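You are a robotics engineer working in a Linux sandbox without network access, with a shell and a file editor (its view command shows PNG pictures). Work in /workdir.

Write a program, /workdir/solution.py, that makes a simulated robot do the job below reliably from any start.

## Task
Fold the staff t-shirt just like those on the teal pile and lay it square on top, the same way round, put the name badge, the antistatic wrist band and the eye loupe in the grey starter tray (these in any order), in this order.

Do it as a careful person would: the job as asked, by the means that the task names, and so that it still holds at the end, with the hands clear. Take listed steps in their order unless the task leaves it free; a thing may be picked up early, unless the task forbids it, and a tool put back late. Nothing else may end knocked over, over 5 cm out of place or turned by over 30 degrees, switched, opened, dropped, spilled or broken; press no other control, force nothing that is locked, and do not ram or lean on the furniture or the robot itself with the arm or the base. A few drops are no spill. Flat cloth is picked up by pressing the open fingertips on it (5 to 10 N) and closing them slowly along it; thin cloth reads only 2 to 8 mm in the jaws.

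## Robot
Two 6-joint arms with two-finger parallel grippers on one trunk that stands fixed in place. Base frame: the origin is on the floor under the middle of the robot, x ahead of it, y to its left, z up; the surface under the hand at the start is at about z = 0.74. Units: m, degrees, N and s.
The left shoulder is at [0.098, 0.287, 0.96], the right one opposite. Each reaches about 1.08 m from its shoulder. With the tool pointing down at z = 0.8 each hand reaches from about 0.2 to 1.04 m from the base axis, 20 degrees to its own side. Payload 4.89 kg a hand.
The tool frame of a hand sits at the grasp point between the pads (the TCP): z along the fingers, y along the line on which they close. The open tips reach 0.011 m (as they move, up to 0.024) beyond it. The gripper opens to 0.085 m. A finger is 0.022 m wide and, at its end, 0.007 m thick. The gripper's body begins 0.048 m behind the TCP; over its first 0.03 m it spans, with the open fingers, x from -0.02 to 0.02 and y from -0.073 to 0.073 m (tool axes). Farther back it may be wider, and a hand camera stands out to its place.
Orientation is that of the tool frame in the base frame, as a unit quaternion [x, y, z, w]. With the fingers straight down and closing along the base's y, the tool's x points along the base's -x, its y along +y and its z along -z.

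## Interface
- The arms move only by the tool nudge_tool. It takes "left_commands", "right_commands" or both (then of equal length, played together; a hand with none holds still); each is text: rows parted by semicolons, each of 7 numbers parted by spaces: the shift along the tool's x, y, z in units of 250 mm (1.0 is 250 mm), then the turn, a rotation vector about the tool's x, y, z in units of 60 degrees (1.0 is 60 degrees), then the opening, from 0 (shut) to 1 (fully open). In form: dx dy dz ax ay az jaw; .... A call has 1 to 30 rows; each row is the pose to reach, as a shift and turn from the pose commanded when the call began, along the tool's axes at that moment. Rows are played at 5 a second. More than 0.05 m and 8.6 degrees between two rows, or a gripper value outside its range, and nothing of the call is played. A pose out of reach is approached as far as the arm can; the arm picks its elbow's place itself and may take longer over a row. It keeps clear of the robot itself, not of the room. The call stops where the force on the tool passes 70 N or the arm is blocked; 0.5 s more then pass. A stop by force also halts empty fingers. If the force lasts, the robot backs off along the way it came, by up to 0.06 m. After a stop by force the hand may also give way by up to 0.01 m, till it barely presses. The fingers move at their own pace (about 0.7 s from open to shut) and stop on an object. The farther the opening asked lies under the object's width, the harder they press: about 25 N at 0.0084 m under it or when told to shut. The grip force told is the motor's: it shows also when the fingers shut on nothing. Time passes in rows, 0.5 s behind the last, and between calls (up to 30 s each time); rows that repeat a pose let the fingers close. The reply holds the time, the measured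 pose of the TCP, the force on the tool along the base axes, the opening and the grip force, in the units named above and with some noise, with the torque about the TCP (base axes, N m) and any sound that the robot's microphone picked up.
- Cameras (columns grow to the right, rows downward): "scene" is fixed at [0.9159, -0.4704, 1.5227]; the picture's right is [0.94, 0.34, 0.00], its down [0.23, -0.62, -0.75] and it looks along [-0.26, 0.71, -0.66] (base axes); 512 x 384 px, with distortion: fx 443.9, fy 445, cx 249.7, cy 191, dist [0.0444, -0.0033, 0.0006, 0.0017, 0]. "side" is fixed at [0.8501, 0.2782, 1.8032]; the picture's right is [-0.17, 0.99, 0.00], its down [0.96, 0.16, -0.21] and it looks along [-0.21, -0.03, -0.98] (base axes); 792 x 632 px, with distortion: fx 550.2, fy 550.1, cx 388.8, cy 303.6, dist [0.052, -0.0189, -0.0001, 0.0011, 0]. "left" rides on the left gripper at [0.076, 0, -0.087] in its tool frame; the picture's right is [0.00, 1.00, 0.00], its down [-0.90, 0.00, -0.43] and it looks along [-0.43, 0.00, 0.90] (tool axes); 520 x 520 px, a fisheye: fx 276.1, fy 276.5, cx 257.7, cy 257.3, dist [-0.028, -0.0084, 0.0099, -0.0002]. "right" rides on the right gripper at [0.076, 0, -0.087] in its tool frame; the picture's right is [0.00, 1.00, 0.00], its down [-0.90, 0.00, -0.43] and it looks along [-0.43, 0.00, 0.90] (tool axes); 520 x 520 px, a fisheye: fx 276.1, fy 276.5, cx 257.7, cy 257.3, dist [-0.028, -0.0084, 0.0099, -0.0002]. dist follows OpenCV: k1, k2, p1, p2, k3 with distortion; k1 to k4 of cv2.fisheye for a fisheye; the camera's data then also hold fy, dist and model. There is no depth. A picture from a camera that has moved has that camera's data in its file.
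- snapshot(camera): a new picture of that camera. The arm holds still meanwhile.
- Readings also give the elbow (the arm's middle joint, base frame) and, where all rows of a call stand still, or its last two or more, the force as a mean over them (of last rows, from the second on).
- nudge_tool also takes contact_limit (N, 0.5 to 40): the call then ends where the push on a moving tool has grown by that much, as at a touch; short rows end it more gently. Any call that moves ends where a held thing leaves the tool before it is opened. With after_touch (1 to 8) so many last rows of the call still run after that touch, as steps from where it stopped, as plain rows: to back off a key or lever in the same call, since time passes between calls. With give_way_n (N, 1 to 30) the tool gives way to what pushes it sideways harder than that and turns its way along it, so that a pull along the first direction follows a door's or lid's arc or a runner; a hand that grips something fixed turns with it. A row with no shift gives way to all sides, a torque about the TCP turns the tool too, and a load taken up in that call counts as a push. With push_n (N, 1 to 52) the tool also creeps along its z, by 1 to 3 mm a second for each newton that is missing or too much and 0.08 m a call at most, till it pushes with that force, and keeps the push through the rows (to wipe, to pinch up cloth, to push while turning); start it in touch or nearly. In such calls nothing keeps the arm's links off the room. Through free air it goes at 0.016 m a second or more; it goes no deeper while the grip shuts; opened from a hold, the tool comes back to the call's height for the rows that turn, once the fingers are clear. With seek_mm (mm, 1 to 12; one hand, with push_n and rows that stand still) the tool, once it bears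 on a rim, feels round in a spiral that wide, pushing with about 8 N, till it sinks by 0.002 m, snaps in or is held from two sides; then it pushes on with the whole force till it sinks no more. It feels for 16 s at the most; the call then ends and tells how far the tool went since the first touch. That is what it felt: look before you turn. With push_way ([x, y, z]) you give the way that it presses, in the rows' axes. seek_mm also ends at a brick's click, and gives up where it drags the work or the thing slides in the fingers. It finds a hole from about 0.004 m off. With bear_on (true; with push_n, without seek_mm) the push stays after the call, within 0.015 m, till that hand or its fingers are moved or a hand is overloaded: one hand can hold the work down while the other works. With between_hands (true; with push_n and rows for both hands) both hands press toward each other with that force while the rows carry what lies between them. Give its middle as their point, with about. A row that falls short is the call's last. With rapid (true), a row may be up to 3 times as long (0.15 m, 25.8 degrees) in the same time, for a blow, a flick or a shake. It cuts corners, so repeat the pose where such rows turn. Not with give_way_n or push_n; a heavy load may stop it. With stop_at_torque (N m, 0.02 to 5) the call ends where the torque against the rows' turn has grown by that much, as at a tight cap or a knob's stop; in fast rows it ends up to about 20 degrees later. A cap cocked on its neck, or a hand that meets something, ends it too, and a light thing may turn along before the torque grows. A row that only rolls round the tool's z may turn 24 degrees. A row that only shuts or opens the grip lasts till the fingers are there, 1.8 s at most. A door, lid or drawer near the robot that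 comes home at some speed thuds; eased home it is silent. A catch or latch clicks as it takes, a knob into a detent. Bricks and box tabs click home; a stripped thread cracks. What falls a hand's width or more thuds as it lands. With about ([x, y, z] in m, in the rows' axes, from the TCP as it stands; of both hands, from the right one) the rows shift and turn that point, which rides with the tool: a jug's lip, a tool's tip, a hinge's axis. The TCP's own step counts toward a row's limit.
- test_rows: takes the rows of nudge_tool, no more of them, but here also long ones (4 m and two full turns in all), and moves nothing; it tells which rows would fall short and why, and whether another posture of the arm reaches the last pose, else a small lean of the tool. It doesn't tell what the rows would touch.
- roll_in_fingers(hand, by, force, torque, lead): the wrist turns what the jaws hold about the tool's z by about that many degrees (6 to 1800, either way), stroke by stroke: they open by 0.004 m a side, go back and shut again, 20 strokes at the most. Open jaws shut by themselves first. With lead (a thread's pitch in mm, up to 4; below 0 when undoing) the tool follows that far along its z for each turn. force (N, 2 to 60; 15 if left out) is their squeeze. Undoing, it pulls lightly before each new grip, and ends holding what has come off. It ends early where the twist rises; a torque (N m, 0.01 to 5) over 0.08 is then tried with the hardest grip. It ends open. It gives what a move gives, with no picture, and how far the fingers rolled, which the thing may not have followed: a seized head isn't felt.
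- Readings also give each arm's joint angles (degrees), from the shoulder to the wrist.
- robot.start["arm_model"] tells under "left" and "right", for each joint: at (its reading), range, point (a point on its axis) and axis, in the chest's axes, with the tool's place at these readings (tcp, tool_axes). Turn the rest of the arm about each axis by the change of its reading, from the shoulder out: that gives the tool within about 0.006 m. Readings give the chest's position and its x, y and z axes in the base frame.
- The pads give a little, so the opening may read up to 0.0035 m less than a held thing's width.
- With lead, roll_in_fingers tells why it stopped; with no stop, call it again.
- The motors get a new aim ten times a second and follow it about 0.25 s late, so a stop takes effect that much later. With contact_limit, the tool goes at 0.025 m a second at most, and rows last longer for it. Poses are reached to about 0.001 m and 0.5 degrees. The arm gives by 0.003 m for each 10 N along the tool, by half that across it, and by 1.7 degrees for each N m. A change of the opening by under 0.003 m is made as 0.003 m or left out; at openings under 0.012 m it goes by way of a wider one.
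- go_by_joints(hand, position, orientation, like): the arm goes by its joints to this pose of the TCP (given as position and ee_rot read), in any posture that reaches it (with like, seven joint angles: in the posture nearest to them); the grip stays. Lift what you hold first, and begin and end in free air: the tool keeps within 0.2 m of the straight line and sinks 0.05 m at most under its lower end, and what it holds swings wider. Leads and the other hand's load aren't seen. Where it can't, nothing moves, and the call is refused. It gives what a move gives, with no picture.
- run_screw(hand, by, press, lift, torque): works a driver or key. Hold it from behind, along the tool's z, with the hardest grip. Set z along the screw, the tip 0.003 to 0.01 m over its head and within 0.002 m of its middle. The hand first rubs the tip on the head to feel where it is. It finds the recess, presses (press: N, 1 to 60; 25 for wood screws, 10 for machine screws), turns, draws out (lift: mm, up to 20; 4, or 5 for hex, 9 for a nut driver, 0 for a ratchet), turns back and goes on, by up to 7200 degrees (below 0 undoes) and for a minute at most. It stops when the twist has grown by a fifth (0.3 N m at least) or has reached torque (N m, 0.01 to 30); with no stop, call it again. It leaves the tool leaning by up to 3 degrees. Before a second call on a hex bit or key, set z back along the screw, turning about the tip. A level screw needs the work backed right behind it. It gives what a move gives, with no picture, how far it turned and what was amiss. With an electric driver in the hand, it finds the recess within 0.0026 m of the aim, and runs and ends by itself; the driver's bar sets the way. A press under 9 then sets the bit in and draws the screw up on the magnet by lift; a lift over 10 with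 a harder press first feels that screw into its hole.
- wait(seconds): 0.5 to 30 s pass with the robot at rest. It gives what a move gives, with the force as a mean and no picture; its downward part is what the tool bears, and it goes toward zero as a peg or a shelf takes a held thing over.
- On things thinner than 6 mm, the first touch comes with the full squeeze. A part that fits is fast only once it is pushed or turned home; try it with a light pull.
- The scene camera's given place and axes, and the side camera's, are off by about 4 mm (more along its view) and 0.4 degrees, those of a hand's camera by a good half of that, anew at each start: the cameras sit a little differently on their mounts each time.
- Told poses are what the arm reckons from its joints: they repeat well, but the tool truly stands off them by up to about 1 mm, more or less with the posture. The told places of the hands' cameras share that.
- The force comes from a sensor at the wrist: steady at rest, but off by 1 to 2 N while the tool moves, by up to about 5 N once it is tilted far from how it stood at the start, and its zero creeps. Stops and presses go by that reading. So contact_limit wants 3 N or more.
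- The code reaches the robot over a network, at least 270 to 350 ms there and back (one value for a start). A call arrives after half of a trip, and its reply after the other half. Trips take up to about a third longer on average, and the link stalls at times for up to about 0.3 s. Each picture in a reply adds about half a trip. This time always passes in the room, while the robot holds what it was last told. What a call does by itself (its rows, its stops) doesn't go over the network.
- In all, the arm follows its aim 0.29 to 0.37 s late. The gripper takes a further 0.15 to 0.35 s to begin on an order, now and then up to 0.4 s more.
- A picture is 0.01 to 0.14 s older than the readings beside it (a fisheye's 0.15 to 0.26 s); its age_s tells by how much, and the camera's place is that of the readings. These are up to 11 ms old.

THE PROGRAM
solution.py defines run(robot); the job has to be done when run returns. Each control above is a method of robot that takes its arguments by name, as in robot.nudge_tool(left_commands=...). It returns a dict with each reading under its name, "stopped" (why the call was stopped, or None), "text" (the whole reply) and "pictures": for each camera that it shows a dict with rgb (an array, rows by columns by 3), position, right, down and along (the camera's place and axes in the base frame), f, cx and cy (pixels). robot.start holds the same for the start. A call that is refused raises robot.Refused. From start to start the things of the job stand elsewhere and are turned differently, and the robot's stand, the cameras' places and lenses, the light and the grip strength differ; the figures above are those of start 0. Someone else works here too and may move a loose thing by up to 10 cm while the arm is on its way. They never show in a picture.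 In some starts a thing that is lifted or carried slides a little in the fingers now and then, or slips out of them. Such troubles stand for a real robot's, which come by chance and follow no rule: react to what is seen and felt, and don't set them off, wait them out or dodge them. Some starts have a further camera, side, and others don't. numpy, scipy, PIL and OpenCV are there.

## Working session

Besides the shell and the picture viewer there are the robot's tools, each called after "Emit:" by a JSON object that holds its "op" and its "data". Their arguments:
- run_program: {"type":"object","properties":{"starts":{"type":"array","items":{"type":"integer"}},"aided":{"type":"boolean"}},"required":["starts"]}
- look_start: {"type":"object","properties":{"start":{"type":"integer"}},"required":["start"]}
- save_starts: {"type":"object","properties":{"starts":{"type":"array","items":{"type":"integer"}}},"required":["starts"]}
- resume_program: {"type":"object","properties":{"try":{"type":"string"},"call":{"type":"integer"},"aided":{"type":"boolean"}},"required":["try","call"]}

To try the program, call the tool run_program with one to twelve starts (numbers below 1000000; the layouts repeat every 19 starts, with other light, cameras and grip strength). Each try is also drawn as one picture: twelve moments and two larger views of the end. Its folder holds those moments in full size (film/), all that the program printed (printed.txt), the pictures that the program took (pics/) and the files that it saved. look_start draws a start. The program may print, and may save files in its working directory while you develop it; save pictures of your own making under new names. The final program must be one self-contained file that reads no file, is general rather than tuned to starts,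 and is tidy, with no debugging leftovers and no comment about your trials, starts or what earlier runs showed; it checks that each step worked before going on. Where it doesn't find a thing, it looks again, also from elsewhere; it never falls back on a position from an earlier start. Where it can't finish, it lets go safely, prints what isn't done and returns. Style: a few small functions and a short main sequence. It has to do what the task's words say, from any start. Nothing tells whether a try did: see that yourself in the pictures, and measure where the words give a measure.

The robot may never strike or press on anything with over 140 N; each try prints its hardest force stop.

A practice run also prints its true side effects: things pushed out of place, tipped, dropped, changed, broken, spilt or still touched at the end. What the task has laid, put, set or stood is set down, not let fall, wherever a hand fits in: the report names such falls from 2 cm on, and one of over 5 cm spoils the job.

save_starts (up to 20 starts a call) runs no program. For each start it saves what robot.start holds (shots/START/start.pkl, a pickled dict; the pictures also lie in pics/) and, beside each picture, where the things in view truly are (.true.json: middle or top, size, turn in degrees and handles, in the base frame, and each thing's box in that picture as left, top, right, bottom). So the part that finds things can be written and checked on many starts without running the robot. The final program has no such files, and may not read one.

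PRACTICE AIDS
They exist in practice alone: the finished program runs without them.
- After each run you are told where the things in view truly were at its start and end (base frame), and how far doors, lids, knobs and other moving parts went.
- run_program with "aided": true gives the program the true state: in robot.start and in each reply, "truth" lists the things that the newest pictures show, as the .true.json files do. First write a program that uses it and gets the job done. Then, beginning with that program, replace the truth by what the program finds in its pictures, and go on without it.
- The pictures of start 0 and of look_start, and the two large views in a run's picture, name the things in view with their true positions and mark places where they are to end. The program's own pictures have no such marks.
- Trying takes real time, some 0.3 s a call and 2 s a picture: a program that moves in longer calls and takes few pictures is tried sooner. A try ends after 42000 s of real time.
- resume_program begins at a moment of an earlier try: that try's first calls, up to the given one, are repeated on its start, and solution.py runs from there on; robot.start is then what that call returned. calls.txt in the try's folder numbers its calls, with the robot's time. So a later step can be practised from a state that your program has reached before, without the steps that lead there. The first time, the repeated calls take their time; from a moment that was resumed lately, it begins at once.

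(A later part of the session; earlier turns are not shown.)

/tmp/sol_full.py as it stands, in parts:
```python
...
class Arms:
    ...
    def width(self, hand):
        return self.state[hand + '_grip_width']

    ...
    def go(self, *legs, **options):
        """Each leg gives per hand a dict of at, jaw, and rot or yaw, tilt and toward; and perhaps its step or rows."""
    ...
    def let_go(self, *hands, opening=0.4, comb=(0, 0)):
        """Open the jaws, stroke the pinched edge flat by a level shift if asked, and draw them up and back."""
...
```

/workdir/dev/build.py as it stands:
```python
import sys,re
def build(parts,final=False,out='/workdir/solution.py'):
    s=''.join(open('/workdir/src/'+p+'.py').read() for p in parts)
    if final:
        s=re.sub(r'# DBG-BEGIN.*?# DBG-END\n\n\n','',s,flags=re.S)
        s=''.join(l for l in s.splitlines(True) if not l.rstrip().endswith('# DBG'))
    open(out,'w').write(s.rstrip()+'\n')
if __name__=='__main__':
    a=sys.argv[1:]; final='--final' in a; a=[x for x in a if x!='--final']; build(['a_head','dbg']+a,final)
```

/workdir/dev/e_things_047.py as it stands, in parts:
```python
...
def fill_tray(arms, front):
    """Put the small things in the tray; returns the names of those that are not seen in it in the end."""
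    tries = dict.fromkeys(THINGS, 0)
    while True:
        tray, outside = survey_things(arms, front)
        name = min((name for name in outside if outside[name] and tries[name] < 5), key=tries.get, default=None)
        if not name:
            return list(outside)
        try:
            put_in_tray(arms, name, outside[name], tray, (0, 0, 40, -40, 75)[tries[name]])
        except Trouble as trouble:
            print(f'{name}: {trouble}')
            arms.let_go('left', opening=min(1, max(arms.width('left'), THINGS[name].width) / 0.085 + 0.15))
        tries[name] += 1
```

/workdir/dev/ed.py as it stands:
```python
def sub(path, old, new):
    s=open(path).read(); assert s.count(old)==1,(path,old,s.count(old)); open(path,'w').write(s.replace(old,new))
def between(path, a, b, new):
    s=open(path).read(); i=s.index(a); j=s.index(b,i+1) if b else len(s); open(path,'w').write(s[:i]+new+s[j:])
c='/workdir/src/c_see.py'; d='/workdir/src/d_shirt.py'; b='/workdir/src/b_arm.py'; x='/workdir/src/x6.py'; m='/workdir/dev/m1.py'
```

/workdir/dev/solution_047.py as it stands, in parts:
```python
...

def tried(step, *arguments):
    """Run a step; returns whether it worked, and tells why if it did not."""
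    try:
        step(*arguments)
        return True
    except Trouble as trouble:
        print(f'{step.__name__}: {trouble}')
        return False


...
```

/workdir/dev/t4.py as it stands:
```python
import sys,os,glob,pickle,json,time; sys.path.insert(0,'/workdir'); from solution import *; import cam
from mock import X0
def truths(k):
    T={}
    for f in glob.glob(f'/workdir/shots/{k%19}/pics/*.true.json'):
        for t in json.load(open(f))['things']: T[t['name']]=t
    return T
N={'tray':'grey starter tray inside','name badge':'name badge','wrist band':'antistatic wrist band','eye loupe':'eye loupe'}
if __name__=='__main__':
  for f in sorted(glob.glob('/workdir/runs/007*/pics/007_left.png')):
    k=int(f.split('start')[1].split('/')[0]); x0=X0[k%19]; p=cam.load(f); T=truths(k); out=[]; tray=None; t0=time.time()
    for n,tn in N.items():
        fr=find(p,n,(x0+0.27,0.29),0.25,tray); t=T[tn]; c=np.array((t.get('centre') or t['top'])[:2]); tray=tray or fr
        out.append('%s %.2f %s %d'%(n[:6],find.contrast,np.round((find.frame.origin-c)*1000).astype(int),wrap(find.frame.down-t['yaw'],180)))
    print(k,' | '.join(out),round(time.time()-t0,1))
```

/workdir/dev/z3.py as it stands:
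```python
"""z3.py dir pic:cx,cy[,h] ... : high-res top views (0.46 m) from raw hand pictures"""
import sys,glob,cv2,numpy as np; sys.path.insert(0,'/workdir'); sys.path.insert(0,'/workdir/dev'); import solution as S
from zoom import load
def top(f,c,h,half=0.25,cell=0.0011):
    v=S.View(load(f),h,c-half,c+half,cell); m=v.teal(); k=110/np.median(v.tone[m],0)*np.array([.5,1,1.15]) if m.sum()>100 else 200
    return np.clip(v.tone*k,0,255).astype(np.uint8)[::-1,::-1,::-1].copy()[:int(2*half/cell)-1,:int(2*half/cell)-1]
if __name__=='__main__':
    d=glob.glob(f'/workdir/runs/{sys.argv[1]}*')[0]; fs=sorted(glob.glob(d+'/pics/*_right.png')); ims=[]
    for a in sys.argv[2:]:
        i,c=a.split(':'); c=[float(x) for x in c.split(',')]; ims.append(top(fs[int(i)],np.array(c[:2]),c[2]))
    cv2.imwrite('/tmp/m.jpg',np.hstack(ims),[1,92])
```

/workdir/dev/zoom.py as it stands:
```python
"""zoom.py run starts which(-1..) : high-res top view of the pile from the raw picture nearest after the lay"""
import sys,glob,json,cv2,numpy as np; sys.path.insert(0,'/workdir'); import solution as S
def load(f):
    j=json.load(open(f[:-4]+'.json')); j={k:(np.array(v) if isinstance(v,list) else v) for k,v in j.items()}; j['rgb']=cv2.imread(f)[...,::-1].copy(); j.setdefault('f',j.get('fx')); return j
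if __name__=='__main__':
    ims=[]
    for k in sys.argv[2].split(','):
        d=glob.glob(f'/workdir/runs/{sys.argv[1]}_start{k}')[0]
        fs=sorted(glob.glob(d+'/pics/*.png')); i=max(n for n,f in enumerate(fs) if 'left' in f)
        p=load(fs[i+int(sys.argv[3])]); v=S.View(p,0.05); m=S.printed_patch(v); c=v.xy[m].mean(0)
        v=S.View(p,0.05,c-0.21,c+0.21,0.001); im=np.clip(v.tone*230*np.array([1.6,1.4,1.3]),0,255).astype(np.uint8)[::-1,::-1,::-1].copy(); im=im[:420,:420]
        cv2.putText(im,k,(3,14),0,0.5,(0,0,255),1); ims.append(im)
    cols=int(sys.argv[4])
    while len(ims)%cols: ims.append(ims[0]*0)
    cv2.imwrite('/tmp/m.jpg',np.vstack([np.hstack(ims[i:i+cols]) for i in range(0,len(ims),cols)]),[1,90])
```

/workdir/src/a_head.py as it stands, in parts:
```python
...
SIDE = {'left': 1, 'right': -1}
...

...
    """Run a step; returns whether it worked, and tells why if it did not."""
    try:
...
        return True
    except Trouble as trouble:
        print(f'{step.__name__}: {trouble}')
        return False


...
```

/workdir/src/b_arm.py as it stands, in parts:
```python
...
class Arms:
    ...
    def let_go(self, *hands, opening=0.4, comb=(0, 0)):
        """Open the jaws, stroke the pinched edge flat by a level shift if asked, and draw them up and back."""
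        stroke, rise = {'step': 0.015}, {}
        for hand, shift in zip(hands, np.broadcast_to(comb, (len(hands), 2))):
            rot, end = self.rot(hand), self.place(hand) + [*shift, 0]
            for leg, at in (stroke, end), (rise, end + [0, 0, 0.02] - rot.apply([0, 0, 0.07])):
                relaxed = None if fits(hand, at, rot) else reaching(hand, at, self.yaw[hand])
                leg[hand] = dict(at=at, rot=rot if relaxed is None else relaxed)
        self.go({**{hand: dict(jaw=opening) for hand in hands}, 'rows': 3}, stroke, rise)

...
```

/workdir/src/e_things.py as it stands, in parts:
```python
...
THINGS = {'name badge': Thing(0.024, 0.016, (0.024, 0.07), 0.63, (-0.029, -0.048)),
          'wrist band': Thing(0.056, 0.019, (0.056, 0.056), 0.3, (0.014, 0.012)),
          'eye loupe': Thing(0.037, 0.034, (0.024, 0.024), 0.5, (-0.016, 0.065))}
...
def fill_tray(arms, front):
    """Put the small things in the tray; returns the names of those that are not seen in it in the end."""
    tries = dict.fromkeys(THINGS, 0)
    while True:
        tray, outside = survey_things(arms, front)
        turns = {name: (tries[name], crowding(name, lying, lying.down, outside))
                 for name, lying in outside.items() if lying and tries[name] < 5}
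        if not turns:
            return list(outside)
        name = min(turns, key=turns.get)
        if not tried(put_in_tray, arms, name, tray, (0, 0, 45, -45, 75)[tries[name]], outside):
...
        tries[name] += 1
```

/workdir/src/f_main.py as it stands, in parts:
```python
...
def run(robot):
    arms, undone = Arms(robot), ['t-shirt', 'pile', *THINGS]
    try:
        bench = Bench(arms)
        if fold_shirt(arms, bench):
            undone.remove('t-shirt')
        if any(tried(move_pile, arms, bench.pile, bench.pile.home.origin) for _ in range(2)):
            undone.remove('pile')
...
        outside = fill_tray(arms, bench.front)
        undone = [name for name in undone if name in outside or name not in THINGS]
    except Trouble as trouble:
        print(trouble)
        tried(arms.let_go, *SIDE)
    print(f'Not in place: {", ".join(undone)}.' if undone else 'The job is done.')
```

```bash
cd /workdir; cat > /tmp/e4.py <<'EOF'
from ed import *
e='/workdir/src/e_things.py'; f='/workdir/src/f_main.py'
sub(b,"        self.go({**{hand: dict(jaw=opening) for hand in hands}, 'rows': 3}, stroke, rise)","        tried(self.go, {**{hand: dict(jaw=opening) for hand in hands}, 'rows': 3}, stroke, rise)")
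sub(e,"tried(arms.let_go, 'left', opening=min(1, max(arms.width('left'), THINGS[name].width) / 0.085 + 0.15))","arms.let_go('left', opening=min(1, max(arms.width('left'), THINGS[name].width) / 0.085 + 0.15))")
sub(f,"tried(arms.let_go, *SIDE)","arms.let_go(*SIDE)")
sub('/workdir/src/a_head.py',"def tried(step, *arguments, **options):","def tried(step, *arguments):")
sub('/workdir/src/a_head.py',"step(*arguments, **options)","step(*arguments)")
EOF
PYTHONPATH=dev python3 /tmp/e4.py && python3 dev/build.py b_arm c_see d_shirt e_things f_main; cat src/f_main.py; sed -n '/^def lay_on_pile/,/^def check_on_pile/p' src/d_shirt.py; ls dev
```

```text
# ---------------------------------------------------------------- the job

import os  # DBG
START = int(os.getcwd().split('start')[-1]) if 'start' in os.getcwd() else 0  # DBG
V = dict(goal=0.29, wrap=0.085, opening=(0.7, 0.85)[START % 2], inside=(0.016, 0.024)[START % 2])  # DBG


def fold_shirt(arms, bench):
    """Fold the shirt onto the pile, starting afresh after a mishap; returns whether that worked."""
    for _ in range(4):
        if tried(fold_onto_pile, arms, bench):
            return True
        any(tried(put_down, arms, bench) for _ in range(2))
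        if arms.state['time_s'] > 130: bench.pile.frame.origin[1] > bench.pile.home.origin[1] + 0.05 and tried(clear_pile, arms, bench); break  # DBG
    return False


def run(robot):
    arms, undone = Arms(robot), ['t-shirt', 'pile', *THINGS]
    try:
        bench = Bench(arms)
        if fold_shirt(arms, bench):
            undone.remove('t-shirt')
        if any(tried(move_pile, arms, bench.pile, bench.pile.home.origin) for _ in range(2)):
            undone.remove('pile')
        report(survey(arms, bench.pile.frame.origin + [0.02, 0], 0.38), bench.pile, 'home')  # DBG
        outside = fill_tray(arms, bench.front)
        undone = [name for name in undone if name in outside or name not in THINGS]
    except Trouble as trouble:
        print(trouble)
        arms.let_go(*SIDE)
    print(f'Not in place: {", ".join(undone)}.' if undone else 'The job is done.')
def lay_on_pile(arms, pile, parcel):
    """Hang the parcel by its shoulder end and lay it face up on the pile, its shoulders hanging over the far end."""
    spots = parcel.corners(-1, V['inside'])
    arms.yaw.update(left=0, right=0)
    arms.pinch(V['opening'], 0.005, **{hand: (above(parcel.frame.world(spot), 0.016), parcel.frame.down, 0, 24)
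                                       for hand, spot in spots.items()})
    middle, span = np.mean(list(spots.values()), axis=0), spots['right'][0] - spots['left'][0]
    drop, end = parcel.length - 0.02, -pile.size[1] / 2
    first, last, high = parcel.frame.down - 90, wrap(pile.frame.down + 90), pile.height + drop + 0.06
    lifted, start = parcel.frame.world(middle + (0, 0.15)), pile.frame.world((0, end + drop - 0.02))
    arms.go(abreast(parcel.frame.world(middle + (0, 0.07)), first, span, 0.15), abreast(lifted, first, span, high), {'rows': 3})
    arms.check('left', 'right')
    arms.picture('scene')  # DBG
    arms.go(*[abreast(lifted + (start - lifted) * t, first + (last - first) * t, span, high) for t in np.linspace(0, 1, 4)], {'rows': 5})
    arms.check('left', 'right')
    arms.picture('scene')  # DBG
    arms.go(*[abreast(pile.frame.world((0, end + short)), last, span, pile.height + height, 0.022)
              for short, height in ((drop - 0.02, drop + 0.01), (drop - 0.1, drop - 0.05), (-0.01, 0.14), (-0.04, 0.1), (0, 0.02))])
    arms.check('left', 'right')
    arms.let_go('left', 'right', opening=0.5)
    return end + drop - 0.05


def fold_on_pile(picture, pile, level):
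    """How far along the pile the fold of the shirt on it lies, near a level: on the left and on the right."""
    view, vs, found = View(picture, pile.height + 0.015), np.arange(level - 0.08, level + 0.08, CELL), {}
    for hand, side in SIDE.items():
        band = pile.frame.world(np.stack(np.meshgrid(side * np.arange(0.07, 0.12, CELL), vs), -1))
        shade = np.median(view.sample(np.log(view.rgb[..., 2]), band), axis=1)
        step = np.convolve(shade, [-1, -1, -1, 0, 1, 1, 1], 'valid') / 3
        log('fold', hand, vs[3 + step.argmax()], step.max(), 'expected', level)  # DBG
        found[hand] = vs[3 + step.argmax()] if step.max() > 0.1 else level
    return found


def draw_back(arms, pile, parcel, levels):
    """Draw the shirt on the pile back by its fold, which pulls its shoulders out flat, until it lies square."""
    span, across = parcel.widths[1] - 2 * INSET, wrap(pile.frame.down + 90)
    arms.yaw.update(left=across, right=across)
    arms.pinch(0.5, 0.003, **{hand: (above(pile.frame.world((SIDE[hand] * span / 2, level - 0.02)), pile.height + 0.018),
                                     pile.frame.down - 180) for hand, level in levels.items()})
    goal = pile.size[1] / 2 - 0.02
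    arms.go(abreast(pile.frame.world((0, max(levels.values()))), across, span, pile.height + 0.035, 0.02, 30),
            *[abreast(pile.frame.world((0, v)), across, span, pile.height + height, 0.02, 36, across - 55)
              for v, height in ((goal - 0.02, 0.032), (goal, 0.02))])
    arms.check('left', 'right')
    arms.let_go('left', 'right', opening=0.5, comb=0.02 * pile.frame.axes[1])


def check_on_pile(arms, pile):
b_arm_039.py
b_arm_042.py
b_arm_047.py
base0.py
base1.py
build.py
cam.py
d_shirt_022.py
d_shirt_024.py
d_shirt_033.py
d_shirt_034.py
d_shirt_038.py
d_shirt_039.py
d_shirt_042.py
d_shirt_047.py
d_shirt_J.py
e_things_047.py
ed.py
hang.py
hem.py
kin.py
len.py
m1.py
m2.py
mock.py
montage.py
p1.py
p2.py
pair.py
paths.py
pics.py
sheet.py
solution_042.py
solution_047.py
t1.py
t10.py
t2.py
t3.py
t4.py
t5.py
t6.py
t7.py
t8.py
t9.py
tr.py
z2.py
z3.py
z4.py
z5.py
zoom.py
```

```bash
cd /workdir; python3 -c "import ast;ast.parse(open('solution.py').read())"; cp solution.py dev/solution_049.py; cd dev; python3 m1.py 0 12 15 2>&1 | tail -3
```

```text
     -1 [ 0.616 -0.238  0.756] 0.0 -3 24
The job is done.
time 265 calls 94
```

Emit:
{"op": "run_program", "data": {"starts": [627,628,630,631,632,633,635,636,639,642,644,645], "aided": true}}

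```text
start 627: the program ran to its end; ended at 451 s after 131 calls; force stops 0; side effects: none; picture: runs/049_start627/film.png
truly, at the start (base frame, m): teal staff t-shirt middle [0.64, -0.113, 0.784], its own corners (two of the hem, then the upper outer ends) [[0.545, -0.114, 0.744], [0.652, -0.095, 0.742], [0.55, -0.235, 0.752], [0.575, -0.048, 0.741]], the middle of its top edge [0.748, -0.153, 0.744], 12% lying open; name badge middle [0.488, 0.315, 0.748], turned 110.0 degrees; grey starter tray inside top [0.738, 0.256, 0.744], turned -106.0 degrees; antistatic wrist band middle [0.578, 0.315, 0.749], turned -102.0 degrees; eye loupe middle [0.587, 0.391, 0.757], turned -166.0 degrees; grey starter tray middle [0.738, 0.256, 0.755], turned -106.0 degrees
truly, at the end (base frame, m): teal staff t-shirt middle [0.661, -0.643, 0.793], its own corners (two of the hem, then the upper outer ends) [[0.776, -0.623, 0.795], [0.767, -0.69, 0.792], [0.735, -0.589, 0.802], [0.701, -0.695, 0.802]], the middle of its top edge [0.849, -0.659, 0.78], 27% lying open; name badge middle [0.695, 0.213, 0.752], turned 74.0 degrees; grey starter tray inside top [0.738, 0.256, 0.744], turned -106.0 degrees; antistatic wrist band middle [0.75, 0.257, 0.753], turned -117.0 degrees; eye loupe middle [0.736, 0.321, 0.761], turned 177.0 degrees; grey starter tray middle [0.738, 0.256, 0.755], turned -106.0 degrees; folded teal t-shirt middle [0.666, -0.627, 0.769], turned -92.0 degrees; folded teal t-shirt middle [0.683, -0.644, 0.749], turned -92.0 degrees
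slid [-0.003, 0.007] 179.7
pinch 4.4
pinch 4.4
diagonal 0.005 701
pinch 4.0
pinch 2.4
flat 0.005 90 crease [-0.134, -0.122]
pinch 3.2 3.2
strip 87 w [0.255, 0.262] l 0.667 skew 0.003 out 0.011 at [-0.003, 0.015]
pinch 4.0 6.4
inside 0 0
double 87 w [0.257, 0.272] l 0.384 skew 0.007 out 0.006 at [0.003, 0.002]
shoulders [[-0.108, 0.036], [0.107, 0.029]] flap 0.175
pinch 3.6 4.4
parcel 76 w [0.266, 0.262] l 0.217 skew 0.008 out 0.013 at [-0.008, 0.021]
slid [0.006, -0.012] 178.3
slid [-0.007, -0.009] 179.3
pinch 9.2 10.0
past over [0.005, 0.124] [-0.001, -0.003] print [0.006, -0.098]
fold left -0.065 0.318 expected -0.029
fold right -0.069 0.287 expected -0.029
pinch 6.0 7.2
laid over [-0.001, 0.001] [-0.0, 0.008] print [-0.007, -0.015]
slid [0.017, 0.001] 179.7
slid [0.012, -0.001] 179.0
home over [0.003, 0.014] [-0.003, -0.003] print [-0.009, -0.028]
The job is done.

start 628: the program ran to its end; ended at 438 s after 130 calls; force stops 0; side effects: none; picture: runs/049_start628/film.png
truly, at the start (base frame, m): teal staff t-shirt middle [0.677, -0.188, 0.784], its own corners (two of the hem, then the upper outer ends) [[0.583, -0.177, 0.745], [0.691, -0.172, 0.742], [0.571, -0.298, 0.752], [0.622, -0.115, 0.741]], the middle of its top edge [0.778, -0.243, 0.744], 12% lying open; name badge middle [0.503, 0.354, 0.748], turned -145.0 degrees; grey starter tray inside top [0.739, 0.326, 0.744], turned -82.0 degrees; antistatic wrist band middle [0.589, 0.281, 0.749], turned 7.0 degrees; eye loupe middle [0.608, 0.432, 0.757], turned -14.0 degrees; grey starter tray middle [0.739, 0.326, 0.755], turned -82.0 degrees
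truly, at the end (base frame, m): teal staff t-shirt middle [0.627, -0.015, 0.785], its own corners (two of the hem, then the upper outer ends) [[0.698, -0.025, 0.741], [0.648, 0.006, 0.755], [0.63, -0.018, 0.77], [0.653, -0.037, 0.741]], the middle of its top edge [0.683, 0.041, 0.744], 11% lying open; name badge middle [0.716, 0.275, 0.752], turned -82.0 degrees; grey starter tray inside top [0.739, 0.326, 0.744], turned -82.0 degrees; antistatic wrist band middle [0.751, 0.336, 0.753], turned 16.0 degrees; eye loupe middle [0.713, 0.391, 0.761], turned -5.0 degrees; grey starter tray middle [0.739, 0.326, 0.755], turned -82.0 degrees; folded teal t-shirt middle [0.634, -0.617, 0.769], turned -89.0 degrees; folded teal t-shirt middle [0.642, -0.62, 0.749], turned -91.0 degrees
slid [0.001, 0.004] 180.0
pinch 6.5
pinch 4.8
diagonal 0.005 869
pinch 5.3
pinch 6.5
flat 0.004 90 crease [-0.135, -0.135]
pinch 4.3 4.0
strip 90 w [0.273, 0.252] l 0.665 skew -0.002 out 0.011 at [-0.002, 0.013]
pinch 4.8 6.5
inside 0 0
double 89 w [0.27, 0.273] l 0.377 skew 0.003 out 0.008 at [0.004, -0.002]
shoulders [[-0.113, 0.042], [0.111, 0.033]] flap 0.174
pinch 6.7 6.5
parcel 82 w [0.278, 0.264] l 0.218 skew 0.015 out 0.011 at [-0.006, 0.013]
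slid [-0.002, 0.002] 181.3
pinch 7.6 8.9
past over [0.01, 0.071] [-0.006, -0.003] print [-0.009, -0.125]
fold left -0.063 0.067 expected -0.029
fold right -0.037 0.277 expected -0.029
pinch 0.0 7.6
again 0.0
fold_onto_pile: the left hand holds no cloth
slid [-0.009, 0.002] 180.7
home over [-0.009, -0.013] [-0.007, -0.004] print [-0.0, 0.006]
Not in place: t-shirt.

start 630: the program ran to its end; ended at 459 s after 134 calls; force stops 0; side effects: none; picture: runs/049_start630/film.png
truly, at the start (base frame, m): teal staff t-shirt middle [0.625, -0.138, 0.784], its own corners (two of the hem, then the upper outer ends) [[0.531, -0.125, 0.744], [0.64, -0.122, 0.742], [0.518, -0.246, 0.752], [0.572, -0.064, 0.741]], the middle of its top edge [0.726, -0.195, 0.744], 12% lying open; name badge middle [0.496, 0.344, 0.748], turned 163.0 degrees; grey starter tray inside top [0.727, 0.387, 0.744], turned -95.0 degrees; antistatic wrist band middle [0.585, 0.312, 0.749], turned -86.0 degrees; eye loupe middle [0.575, 0.43, 0.757], turned -67.0 degrees
truly, at the end (base frame, m): teal staff t-shirt middle [0.615, -0.342, 0.776], its own corners (two of the hem, then the upper outer ends) [[0.588, -0.157, 0.746], [0.605, -0.279, 0.743], [0.639, -0.33, 0.814], [0.686, -0.355, 0.771]], the middle of its top edge [0.633, -0.287, 0.794], 14% lying open; name badge middle [0.693, 0.341, 0.752], turned 85.0 degrees; grey starter tray inside top [0.727, 0.387, 0.744], turned -95.0 degrees; antistatic wrist band middle [0.741, 0.397, 0.753], turned -92.0 degrees; eye loupe middle [0.715, 0.453, 0.761], turned -71.0 degrees; grey starter tray middle [0.727, 0.387, 0.755], turned -95.0 degrees; folded teal t-shirt middle [0.638, -0.63, 0.769], turned -91.0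 degrees; folded teal t-shirt middle [0.647, -0.636, 0.749], turned -94.0 degrees
pinch 6.1
pinch 5.6
diagonal 0.004 923
pinch 4.8
pinch 6.1
flat 0.004 92 crease [-0.135, -0.127]
pinch 4.8 4.5
strip 92 w [0.267, 0.253] l 0.667 skew -0.001 out 0.01 at [-0.002, 0.014]
pinch 6.1 5.6
inside 0.003 0.01
double 89 w [0.267, 0.276] l 0.382 skew -0.007 out 0.008 at [0.015, 0.003]
shoulders [[-0.111, 0.043], [0.11, 0.032]] flap 0.175
pinch 4.8 4.5
parcel 86 w [0.276, 0.267] l 0.22 skew -0.004 out 0.011 at [-0.005, 0.026]
slid [-0.007, 0.005] 182.0
pinch 8.0 8.8
past over [0.001, 0.066] [0.041, -0.003] print [-0.014, -0.125]
fold left 0.004 0.528 expected -0.026
fold right -0.088 0.063 expected -0.026
pinch 0.0 0.0
again 2.9
again 0.0
fold_onto_pile: the right hand holds no cloth
put_down: stopped in row 7 (left hand): the held thing left the tool; the commanded pose is now the measured one
pinch 8.3
slid [-0.017, 0.005] 178.3
home over [-0.007, -0.013] [-0.007, -0.004] print [-0.002, 0.006]
Not in place: t-shirt.

start 631: the program ran to its end; ended at 417 s after 123 calls; force stops 0; side effects: none; picture: runs/049_start631/film.png
truly, at the start (base frame, m): teal staff t-shirt middle [0.553, -0.156, 0.784], its own corners (two of the hem, then the upper outer ends) [[0.458, -0.149, 0.744], [0.566, -0.139, 0.742], [0.452, -0.27, 0.752], [0.495, -0.086, 0.741]], the middle of its top edge [0.657, -0.207, 0.744], 12% lying open; name badge middle [0.384, 0.349, 0.748], turned 157.0 degrees; grey starter tray inside top [0.649, 0.383, 0.744], turned -98.0 degrees; antistatic wrist band middle [0.465, 0.276, 0.749], turned -81.0 degrees; eye loupe middle [0.453, 0.423, 0.757], turned -40.0 degrees
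truly, at the end (base frame, m): teal staff t-shirt middle [0.525, -0.636, 0.792], its own corners (two of the hem, then the upper outer ends) [[0.658, -0.606, 0.792], [0.626, -0.653, 0.788], [0.592, -0.58, 0.79], [0.56, -0.689, 0.801]], the middle of its top edge [0.707, -0.626, 0.781], 27% lying open; name badge middle [0.612, 0.34, 0.752], turned 81.0 degrees; grey starter tray inside top [0.649, 0.383, 0.744], turned -98.0 degrees; antistatic wrist band middle [0.663, 0.39, 0.753], turned -91.0 degrees; eye loupe middle [0.641, 0.45, 0.761], turned -48.0 degrees; grey starter tray middle [0.649, 0.383, 0.755], turned -98.0 degrees; folded teal t-shirt middle [0.549, -0.631, 0.769], turned -88.0 degrees; folded teal t-shirt middle [0.556, -0.634, 0.749], turned -91.0 degrees
slid [-0.001, 0.001] 179.7
pinch 5.6
pinch 5.6
diagonal 0.004 899
pinch 5.6
pinch 3.6
flat 0.005 88 crease [-0.127, -0.14]
pinch 3.2 4.0
strip 90 w [0.278, 0.251] l 0.673 skew -0.013 out 0.014 at [0.0, 0.011]
pinch 6.5 6.5
inside 0 0
double 86 w [0.273, 0.283] l 0.379 skew 0.009 out 0.01 at [0.001, 0.008]
shoulders [[-0.115, 0.037], [0.114, 0.036]] flap 0.169
pinch 4.3 4.8
parcel 76 w [0.282, 0.279] l 0.212 skew 0.008 out 0.01 at [-0.011, 0.014]
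slid [-0.007, 0.002] 182.0
pinch 10.0 9.2
past over [-0.004, 0.123] [0.009, -0.006] print [0.005, -0.084]
fold left -0.082 0.315 expected -0.034
fold right -0.068 0.295 expected -0.034
pinch 7.6 7.2
laid over [-0.004, 0.003] [0.01, 0.002] print [0.011, -0.007]
slid [-0.016, -0.0] 180.7
home over [0.005, 0.009] [0.001, -0.005] print [0.005, -0.011]
The job is done.

start 632: the program ran to its end; ended at 545 s after 172 calls; force stops 0; side effects: none; picture: runs/049_start632/film.png
truly, at the start (base frame, m): teal staff t-shirt middle [0.759, -0.101, 0.784], its own corners (two of the hem, then the upper outer ends) [[0.665, -0.112, 0.744], [0.769, -0.081, 0.742], [0.683, -0.232, 0.752], [0.688, -0.043, 0.741]], the middle of its top edge [0.871, -0.13, 0.744], 12% lying open; name badge middle [0.566, 0.398, 0.748], turned 125.0 degrees; grey starter tray inside top [0.788, 0.408, 0.744], turned -99.0 degrees; antistatic wrist band middle [0.612, 0.289, 0.749], turned 149.0 degrees; eye loupe middle [0.638, 0.405, 0.757], turned -84.0 degrees
truly, at the end (base frame, m): teal staff t-shirt middle [0.714, 0.025, 0.773], its own corners (two of the hem, then the upper outer ends) [[0.656, 0.032, 0.743], [0.68, 0.141, 0.742], [0.708, -0.042, 0.741], [0.726, 0.022, 0.75]], the middle of its top edge [0.757, 0.038, 0.745], 13% lying open; name badge middle [0.747, 0.362, 0.752], turned 80.0 degrees; grey starter tray inside top [0.788, 0.408, 0.744], turned -99.0 degrees; antistatic wrist band middle [0.802, 0.415, 0.753], turned 142.0 degrees; eye loupe middle [0.777, 0.47, 0.761], turned -92.0 degrees; grey starter tray middle [0.788, 0.408, 0.755], turned -99.0 degrees; folded teal t-shirt middle [0.712, -0.629, 0.769], turned -89.0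 degrees; folded teal t-shirt middle [0.718, -0.633, 0.749], turned -91.0 degrees
slid [0.0, 0.005] 180.0
pinch 3.2
pinch 4.0
diagonal 0.006 765
pinch 5.6
pinch 5.9
flat 0.006 92 crease [-0.139, -0.118]
pinch 5.2 5.2
strip 89 w [0.251, 0.262] l 0.677 skew 0.002 out 0.01 at [-0.006, 0.012]
pinch 3.6 7.2
inside 0 0
double 72 w [0.259, 0.286] l 0.368 skew -0.009 out 0.008 at [0.018, -0.03]
shoulders [[-0.108, 0.032], [0.105, 0.031]] flap 0.144
pinch 5.6 3.2
parcel 61 w [0.268, 0.278] l 0.247 skew -0.001 out 0.004 at [-0.006, 0.015]
slid [-0.001, -0.001] 182.0
slid [-0.016, -0.002] 181.7
pinch 6.8 7.2
past over [-0.004, 0.081] [0.163, -0.001] print [-0.026, -0.112]
fold left 0.039 0.301 expected -0.001
fold right -0.037 0.14 expected -0.001
pinch 6.5 0.0
again 0.0
fold_onto_pile: the right hand holds no cloth
slid [0.007, 0.003] 179.7
slid [0.007, 0.005] 179.7
home over [-0.01, -0.012] [-0.009, -0.003] print [-0.002, 0.005]
put_in_tray: the eye loupe is not in the jaws
put_in_tray: the eye loupe is not in the jaws
put_in_tray: the eye loupe is no longer where it was
put_in_tray: the eye loupe is not in the jaws
Not in place: t-shirt.

start 633: the program ran to its end; ended at 457 s after 131 calls; force stops 0; side effects: none; picture: runs/049_start633/film.png
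truly, at the start (base frame, m): teal staff t-shirt middle [0.678, -0.077, 0.784], its own corners (two of the hem, then the upper outer ends) [[0.584, -0.083, 0.745], [0.69, -0.058, 0.742], [0.594, -0.204, 0.752], [0.611, -0.015, 0.741]], the middle of its top edge [0.788, -0.113, 0.744], 12% lying open; name badge middle [0.532, 0.339, 0.748], turned 136.0 degrees; grey starter tray inside top [0.797, 0.287, 0.744], turned -78.0 degrees; antistatic wrist band middle [0.624, 0.299, 0.749], turned -102.0 degrees; eye loupe middle [0.61, 0.421, 0.757], turned -120.0 degrees
truly, at the end (base frame, m): teal staff t-shirt middle [0.697, -0.636, 0.793], its own corners (two of the hem, then the upper outer ends) [[0.818, -0.597, 0.785], [0.806, -0.706, 0.789], [0.767, -0.61, 0.791], [0.743, -0.687, 0.798]], the middle of its top edge [0.872, -0.646, 0.781], 27% lying open; name badge middle [0.774, 0.233, 0.752], turned 102.0 degrees; grey starter tray inside top [0.797, 0.287, 0.744], turned -78.0 degrees; antistatic wrist band middle [0.804, 0.299, 0.753], turned -87.0 degrees; eye loupe middle [0.763, 0.347, 0.761], turned -108.0 degrees; grey starter tray middle [0.797, 0.287, 0.755], turned -78.0 degrees; folded teal t-shirt middle [0.717, -0.632, 0.769], turned -89.0 degrees; folded teal t-shirt middle [0.731, -0.635, 0.749], turned -91.0 degrees
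slid [0.002, 0.003] 180.3
pinch 4.3
pinch 4.3
diagonal 0.005 839
pinch 4.7
pinch 5.9
flat 0.005 93 crease [-0.131, -0.106]
pinch 2.0 3.5
strip 89 w [0.252, 0.266] l 0.67 skew 0.006 out 0.008 at [-0.005, 0.012]
pinch 5.1 5.1
inside 0 0
double 87 w [0.26, 0.289] l 0.376 skew 0.013 out 0.008 at [-0.007, -0.001]
shoulders [[-0.107, 0.031], [0.108, 0.036]] flap 0.167
pinch 4.3 3.9
parcel 78 w [0.276, 0.28] l 0.214 skew 0.012 out 0.006 at [-0.011, 0.015]
slid [-0.003, 0.0] 181.7
slid [-0.013, -0.0] 181.7
pinch 11.7 10.5
past over [0.001, 0.128] [0.001, -0.008] print [0.0, -0.131]
fold left -0.079 0.248 expected -0.033
fold right -0.067 0.29 expected -0.033
pinch 6.2 6.2
laid over [0.0, -0.011] [0.002, 0.004] print [0.006, -0.009]
slid [0.009, -0.005] 180.3
slid [0.008, 0.0] 180.3
home over [0.005, -0.004] [-0.003, -0.005] print [0.003, -0.016]
The job is done.

start 635: the program ran to its end; ended at 633 s after 178 calls; force stops 0; side effects: none; picture: runs/049_start635/film.png
truly, at the start (base frame, m): teal staff t-shirt middle [0.698, -0.095, 0.784], its own corners (two of the hem, then the upper outer ends) [[0.604, -0.086, 0.744], [0.712, -0.078, 0.742], [0.596, -0.207, 0.752], [0.641, -0.024, 0.741]], the middle of its top edge [0.801, -0.147, 0.744], 12% lying open; name badge middle [0.548, 0.323, 0.748], turned -63.0 degrees; grey starter tray inside top [0.786, 0.256, 0.744], turned -101.0 degrees; antistatic wrist band middle [0.639, 0.311, 0.749], turned -63.0 degrees; eye loupe middle [0.618, 0.411, 0.757], turned -71.0 degrees
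truly, at the end (base frame, m): teal staff t-shirt middle [0.679, -0.248, 0.749], its own corners (two of the hem, then the upper outer ends) [[0.607, 0.068, 0.781], [0.807, 0.062, 0.745], [0.881, -0.38, 0.741], [0.703, -0.389, 0.745]], the middle of its top edge [0.65, -0.492, 0.762], 54% lying open; name badge middle [0.752, 0.219, 0.752], turned -102.0 degrees; grey starter tray inside top [0.786, 0.256, 0.744], turned -101.0 degrees; antistatic wrist band middle [0.807, 0.266, 0.753], turned -74.0 degrees; eye loupe middle [0.789, 0.326, 0.761], turned -84.0 degrees; grey starter tray middle [0.786, 0.256, 0.755], turned -101.0 degrees; folded teal t-shirt middle [0.702, -0.631, 0.769], turned -88.0 degrees; folded teal t-shirt middle [0.707, -0.632, 0.749], turned -90.0 degrees
slid [0.001, 0.003] 181.0
pinch 6.6
fold_onto_pile: stopped in row 17 (right hand): the held thing left the tool; the commanded pose is now the measured one
pinch 4.3
pinch 3.5
diagonal 0.013 20
pinch 5.9
pinch 4.7
diagonal 0.012 49
pinch 4.7
pinch 6.6
diagonal 0.015 25
pinch 6.2
pinch 4.7
diagonal 0.011 287
pinch 2.3
pinch 6.2
diagonal 0.012 848
pinch 4.7
pinch 4.3
diagonal 0.005 642
pinch 4.7
pinch 3.1
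flat 0.008 91 crease [-0.069, -0.077]
fold_onto_pile: the shirt does not lie flat on its face
slid [-0.001, 0.006] 181.3
home over [-0.005, 0.026] [0.464, -0.001] print [-0.003, 0.003]
Not in place: t-shirt.

start 636: the program ran to its end; ended at 568 s after 171 calls; force stops 0; side effects: none; picture: runs/049_start636/film.png
truly, at the start (base frame, m): teal staff t-shirt middle [0.691, -0.113, 0.784], its own corners (two of the hem, then the upper outer ends) [[0.597, -0.114, 0.745], [0.704, -0.095, 0.742], [0.601, -0.235, 0.752], [0.628, -0.048, 0.741]], the middle of its top edge [0.8, -0.154, 0.744], 12% lying open; name badge middle [0.488, 0.31, 0.748], turned -77.0 degrees; grey starter tray inside top [0.75, 0.308, 0.744], turned -92.0 degrees; antistatic wrist band middle [0.561, 0.288, 0.749], turned -96.0 degrees; eye loupe middle [0.617, 0.408, 0.757], turned -27.0 degrees
truly, at the end (base frame, m): teal staff t-shirt middle [0.693, -0.019, 0.779], its own corners (two of the hem, then the upper outer ends) [[0.68, 0.006, 0.854], [0.689, 0.046, 0.761], [0.676, 0.054, 0.741], [0.695, -0.097, 0.741]], the middle of its top edge [0.721, -0.016, 0.741], 11% lying open; name badge middle [0.717, 0.259, 0.752], turned -92.0 degrees; grey starter tray inside top [0.751, 0.308, 0.744], turned -92.0 degrees; antistatic wrist band middle [0.762, 0.317, 0.753], turned -96.0 degrees; eye loupe middle [0.734, 0.372, 0.761], turned -30.0 degrees; grey starter tray middle [0.751, 0.308, 0.755], turned -92.0 degrees; folded teal t-shirt middle [0.652, -0.632, 0.769], turned -87.0 degrees; folded teal t-shirt middle [0.657, -0.634, 0.749], turned -90.0 degrees
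slid [0.0, 0.007] 180.0
pinch 6.3
fold_onto_pile: stopped in row 23 (right hand): the held thing left the tool; the commanded pose is now the measured one
pinch 3.7
pinch 4.8
diagonal 0.012 0
pinch 6.3
pinch 5.2
diagonal 0.012 0
pinch 3.3
pinch 4.8
diagonal 0.013 974
pinch 4.4
pinch 8.1
diagonal 0.004 884
pinch 5.2
fold_onto_pile: the right hand holds no cloth
slid [-0.004, 0.003] 182.0
home over [-0.008, -0.015] [-0.006, -0.003] print [-0.001, 0.007]
put_in_tray: the eye loupe is not in the jaws
put_in_tray: the eye loupe is no longer where it was
put_in_tray: something is in the way of the fingers at the eye loupe
put_in_tray: the eye loupe is no longer where it was
Not in place: t-shirt, eye loupe.

start 639: the program ran to its end; ended at 466 s after 129 calls; force stops 0; side effects: none; picture: runs/049_start639/film.png
truly, at the start (base frame, m): teal staff t-shirt middle [0.755, -0.072, 0.784], its own corners (two of the hem, then the upper outer ends) [[0.66, -0.081, 0.744], [0.765, -0.052, 0.742], [0.676, -0.201, 0.752], [0.685, -0.012, 0.741]], the middle of its top edge [0.866, -0.103, 0.744], 12% lying open; name badge middle [0.598, 0.396, 0.748], turned 164.0 degrees; grey starter tray inside top [0.87, 0.359, 0.744], turned -91.0 degrees; antistatic wrist band middle [0.682, 0.286, 0.749], turned 95.0 degrees; eye loupe middle [0.686, 0.393, 0.757], turned 89.0 degrees
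truly, at the end (base frame, m): teal staff t-shirt middle [0.751, -0.626, 0.793], its own corners (two of the hem, then the upper outer ends) [[0.866, -0.62, 0.785], [0.901, -0.669, 0.789], [0.821, -0.602, 0.791], [0.773, -0.689, 0.793]], the middle of its top edge [0.918, -0.645, 0.786], 25% lying open; name badge middle [0.832, 0.306, 0.752], turned 89.0 degrees; grey starter tray inside top [0.868, 0.359, 0.744], turned -91.0 degrees; antistatic wrist band middle [0.876, 0.365, 0.753], turned 91.0 degrees; eye loupe middle [0.846, 0.42, 0.761], turned 89.0 degrees; grey starter tray middle [0.868, 0.359, 0.755], turned -91.0 degrees; folded teal t-shirt middle [0.759, -0.631, 0.769], turned -90.0 degrees; folded teal t-shirt middle [0.773, -0.635, 0.749], turned -91.0 degrees
pinch 5.3
pinch 5.6
diagonal 0.005 813
pinch 5.0
pinch 2.3
flat 0.003 90 crease [-0.127, -0.119]
pinch 4.0 5.0
strip 88 w [0.254, 0.245] l 0.66 skew 0.001 out 0.008 at [-0.009, 0.012]
pinch 5.6 5.9
inside 0 0
double 83 w [0.256, 0.264] l 0.355 skew -0.012 out 0.007 at [0.001, -0.01]
shoulders [[-0.107, 0.04], [0.105, 0.032]] flap 0.14
pinch 5.3 5.6
parcel 85 w [0.261, 0.258] l 0.239 skew -0.013 out 0.013 at [-0.007, 0.018]
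slid [-0.004, 0.008] 182.0
slid [-0.02, 0.013] 180.7
pinch 9.2 7.9
past over [-0.006, 0.122] [0.003, -0.005] print [-0.0, -0.119]
fold left -0.028 0.279 expected -0.008
fold right -0.03 0.304 expected -0.008
pinch 6.9 6.9
laid over [-0.006, -0.024] [0.003, 0.012] print [0.005, 0.012]
slid [0.008, -0.005] 180.3
slid [0.004, 0.007] 179.7
home over [0.002, -0.01] [-0.002, -0.005] print [-0.001, -0.002]
The job is done.

start 642: the program ran to its end; ended at 446 s after 129 calls; force stops 0; side effects: none; picture: runs/049_start642/film.png
truly, at the start (base frame, m): teal staff t-shirt middle [0.466, -0.092, 0.784], its own corners (two of the hem, then the upper outer ends) [[0.372, -0.086, 0.744], [0.48, -0.075, 0.742], [0.367, -0.207, 0.752], [0.407, -0.023, 0.741]], the middle of its top edge [0.571, -0.141, 0.744], 12% lying open; name badge middle [0.306, 0.328, 0.748], turned -43.0 degrees; grey starter tray inside top [0.552, 0.24, 0.744], turned -93.0 degrees; antistatic wrist band middle [0.401, 0.277, 0.749], turned -93.0 degrees; eye loupe middle [0.405, 0.361, 0.757], turned -103.0 degrees; grey starter tray middle [0.552, 0.24, 0.755], turned -93.0 degrees
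truly, at the end (base frame, m): teal staff t-shirt middle [0.494, -0.076, 0.781], its own corners (two of the hem, then the upper outer ends) [[0.519, -0.112, 0.741], [0.568, -0.044, 0.746], [0.498, -0.119, 0.76], [0.507, -0.059, 0.741]], the middle of its top edge [0.529, -0.048, 0.75], 11% lying open; name badge middle [0.52, 0.194, 0.752], turned -94.0 degrees; grey starter tray inside top [0.552, 0.24, 0.744], turned -93.0 degrees; antistatic wrist band middle [0.566, 0.25, 0.753], turned -97.0 degrees; eye loupe middle [0.539, 0.307, 0.761], turned -106.0 degrees; grey starter tray middle [0.552, 0.24, 0.755], turned -93.0 degrees; folded teal t-shirt middle [0.45, -0.604, 0.769], turned -89.0 degrees; folded teal t-shirt middle [0.457, -0.606, 0.749], turned -91.0 degrees
slid [0.003, 0.002] 180.7
pinch 4.0
pinch 5.3
diagonal 0.005 842
pinch 5.3
pinch 6.5
flat 0.005 92 crease [-0.115, -0.085]
pinch 5.3 3.5
strip 87 w [0.249, 0.261] l 0.658 skew 0.014 out 0.011 at [-0.005, 0.013]
pinch 5.5 8.0
inside 0.001 0.005
double 89 w [0.264, 0.271] l 0.371 skew 0.011 out 0.006 at [-0.016, -0.005]
shoulders [[-0.109, 0.033], [0.109, 0.04]] flap 0.17
pinch 5.5 7.3
parcel 79 w [0.281, 0.245] l 0.225 skew 0.019 out 0.016 at [-0.003, 0.018]
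slid [0.003, 0.003] 181.7
pinch 7.5 14.7
past over [0.014, 0.072] [-0.007, -0.004] print [0.003, -0.123]
fold left -0.079 0.067 expected -0.019
fold right -0.025 0.302 expected -0.019
pinch 0.0 8.5
again 0.0
fold_onto_pile: the left hand holds no cloth
slid [0.001, 0.0] 181.0
home over [-0.008, -0.012] [-0.006, -0.003] print [0.0, 0.004]
Not in place: t-shirt.

start 644: the program ran to its end; ended at 434 s after 124 calls; force stops 2, the hardest at 109 N; side effects: staff pile was pushed out of place; picture: runs/049_start644/film.png
truly, at the start (base frame, m): teal staff t-shirt middle [0.682, -0.116, 0.784], its own corners (two of the hem, then the upper outer ends) [[0.588, -0.106, 0.744], [0.696, -0.1, 0.742], [0.578, -0.227, 0.752], [0.627, -0.044, 0.741]], the middle of its top edge [0.785, -0.17, 0.744], 12% lying open; name badge middle [0.497, 0.373, 0.748], turned -125.0 degrees; grey starter tray inside top [0.728, 0.304, 0.744], turned -70.0 degrees; antistatic wrist band middle [0.576, 0.325, 0.749], turned -95.0 degrees; eye loupe middle [0.556, 0.474, 0.757], turned 119.0 degrees; grey starter tray middle [0.728, 0.304, 0.755], turned -70.0 degrees
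truly, at the end (base frame, m): teal staff t-shirt middle [0.494, -0.242, 0.788], its own corners (two of the hem, then the upper outer ends) [[0.496, -0.156, 0.743], [0.601, -0.22, 0.759], [0.509, -0.159, 0.765], [0.555, -0.219, 0.802]], the middle of its top edge [0.543, -0.183, 0.742], 24% lying open; name badge middle [0.713, 0.252, 0.752], turned -70.0 degrees; grey starter tray inside top [0.728, 0.304, 0.744], turned -70.0 degrees; antistatic wrist band middle [0.735, 0.321, 0.753], turned -71.0 degrees; eye loupe middle [0.688, 0.363, 0.761], turned 139.0 degrees; grey starter tray middle [0.728, 0.304, 0.755], turned -70.0 degrees; folded teal t-shirt middle [0.428, -0.353, 0.769], turned -39.0 degrees; folded teal t-shirt middle [0.447, -0.397, 0.702], turned -59.0 degrees
slid [0.006, 0.006] 182.5
pinch 3.9
pinch 6.3
diagonal 0.005 657
pinch 4.8
pinch 3.6
flat 0.005 90 crease [-0.13, -0.126]
pinch 2.7 3.9
strip 89 w [0.278, 0.264] l 0.671 skew -0.005 out 0.01 at [0.001, 0.013]
pinch 3.3 4.5
inside 0 0
double 88 w [0.273, 0.287] l 0.378 skew 0.01 out 0.008 at [-0.002, 0.006]
shoulders [[-0.115, 0.039], [0.115, 0.036]] flap 0.17
pinch 4.5 3.6
parcel 84 w [0.284, 0.279] l 0.218 skew 0.012 out 0.011 at [-0.011, 0.009]
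slid [-0.005, -0.014] 182.5
slid [-0.007, -0.016] 182.8
pinch 8.1 10.8
past over [0.008, 0.113] [0.002, -0.004] print [0.004, -0.088]
fold left -0.053 0.307 expected -0.029
fold right -0.043 0.33 expected -0.029
pinch 5.7 8.1
laid over [0.009, -0.039] [0.001, 0.07] print [0.002, -0.005]
move_pile: stopped in row 23 (right hand): the force on the tool passed its limit at 109 N (the readings are from after the stop); the commanded pose is now the measured one
move_pile: stopped in row 19 (right hand): the force on the tool passed its limit at 99 N (the readings are from after the stop); the commanded pose is now the measured one
home over [0.02, -0.055] [0.175, 0.055] print [0.215, 0.034]
Not in place: pile.

start 645: the program ran to its end; ended at 396 s after 123 calls; force stops 0; side effects: none; picture: runs/049_start645/film.png
truly, at the start (base frame, m): teal staff t-shirt middle [0.562, -0.065, 0.784], its own corners (two of the hem, then the upper outer ends) [[0.468, -0.062, 0.745], [0.575, -0.047, 0.742], [0.467, -0.183, 0.752], [0.501, 0.003, 0.741]], the middle of its top edge [0.669, -0.11, 0.744], 12% lying open; name badge middle [0.441, 0.39, 0.748], turned 127.0 degrees; grey starter tray inside top [0.679, 0.367, 0.744], turned -104.0 degrees; antistatic wrist band middle [0.527, 0.335, 0.749], turned -82.0 degrees; eye loupe middle [0.486, 0.489, 0.757], turned -65.0 degrees; grey starter tray middle [0.679, 0.367, 0.755], turned -104.0 degrees
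truly, at the end (base frame, m): teal staff t-shirt middle [0.584, -0.534, 0.791], its own corners (two of the hem, then the upper outer ends) [[0.727, -0.516, 0.796], [0.69, -0.615, 0.793], [0.666, -0.514, 0.784], [0.624, -0.57, 0.795]], the middle of its top edge [0.744, -0.527, 0.782], 28% lying open; name badge middle [0.638, 0.325, 0.752], turned 76.0 degrees; grey starter tray inside top [0.679, 0.367, 0.744], turned -104.0 degrees; antistatic wrist band middle [0.694, 0.371, 0.753], turned -98.0 degrees; eye loupe middle [0.678, 0.433, 0.761], turned -77.0 degrees; grey starter tray middle [0.679, 0.367, 0.755], turned -104.0 degrees; folded teal t-shirt middle [0.602, -0.534, 0.769], turned -87.0 degrees; folded teal t-shirt middle [0.608, -0.534, 0.749], turned -89.0 degrees
slid [0.003, 0.001] -177.8
pinch 7.0
pinch 4.5
diagonal 0.004 730
pinch 6.7
pinch 3.5
flat 0.004 92 crease [-0.124, -0.112]
pinch 5.1 5.1
strip 91 w [0.274, 0.261] l 0.671 skew -0.004 out 0.014 at [0.0, 0.014]
pinch 6.4 5.1
inside 0 0
double 88 w [0.278, 0.285] l 0.367 skew 0.012 out 0.01 at [-0.004, 0.003]
shoulders [[-0.116, 0.034], [0.117, 0.038]] flap 0.148
pinch 3.8 6.7
parcel 85 w [0.283, 0.276] l 0.231 skew 0.012 out 0.016 at [-0.008, 0.006]
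slid [-0.006, 0.0] -176.5
pinch 15.7 14.1
past over [-0.003, 0.116] [0.004, -0.003] print [0.003, -0.123]
fold left -0.057 0.35 expected -0.015
fold right -0.043 0.344 expected -0.015
pinch 4.5 8.3
laid over [0.01, -0.015] [0.004, 0.006] print [0.016, -0.001]
slid [-0.009, -0.003] -180.1
home over [0.003, -0.005] [0.013, -0.005] print [0.02, -0.007]
The job is done.
```

```bash
cd /workdir; cat dev/z4.py | head -30; python3 dev/z4.py 049 past,laid,home 627 631 633 639 645 644
```

```text
"""z4.py run tag k... : high-res top views of the pile at a report"""
import sys,glob,cv2,numpy as np; sys.path.insert(0,'/workdir'); sys.path.insert(0,'/workdir/dev'); import solution as S
from zoom import load
from z3 import top
def reports(d):
    out=[]; last=None
    P=[(f,load(f)) for f in sorted(glob.glob(d+'/pics/*_right.png'))]
    for l in open(d+'/trace.txt'):
        if l.startswith('   t='): last=np.array(eval(l.split(' r')[1].split(' f')[0])); 
        if l.startswith('# PILE'):
            w=l.replace('[','').replace(']','').replace(',','').split(); out.append((w[2],np.array(w[3:5],float),float(w[5]),np.array(w[6:8],float),float(w[8]),last))
    res=[]; i=0
    for tag,o,dn,sz,h,last in out:
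        while abs(np.linalg.norm(P[i][1]['position']-last)-0.1155)>0.0015 or abs(P[i][1]['position'][1]-last[1])>0.03: i+=1
        res.append((tag,P[i][0],S.Frame(o,dn),sz,h)); i+=1
    return res
if __name__=='__main__':
    ims=[]
    for k in sys.argv[3:]:
        for tag,f,fr,sz,h in reports(glob.glob(f'/workdir/runs/{sys.argv[1]}_start{k}')[0]):
            if tag in sys.argv[2].split(','):
                im=top(f,fr.origin,h+0.02,0.25,0.0014); cv2.putText(im,k+' '+tag,(3,14),0,0.5,(0,0,255),1); ims.append(im)
    while len(ims)%4: ims.append(ims[0]*0)
    cv2.imwrite('/tmp/m.jpg',np.vstack([np.hstack(ims[i:i+4]) for i in range(0,len(ims),4)]),[1,90])
```

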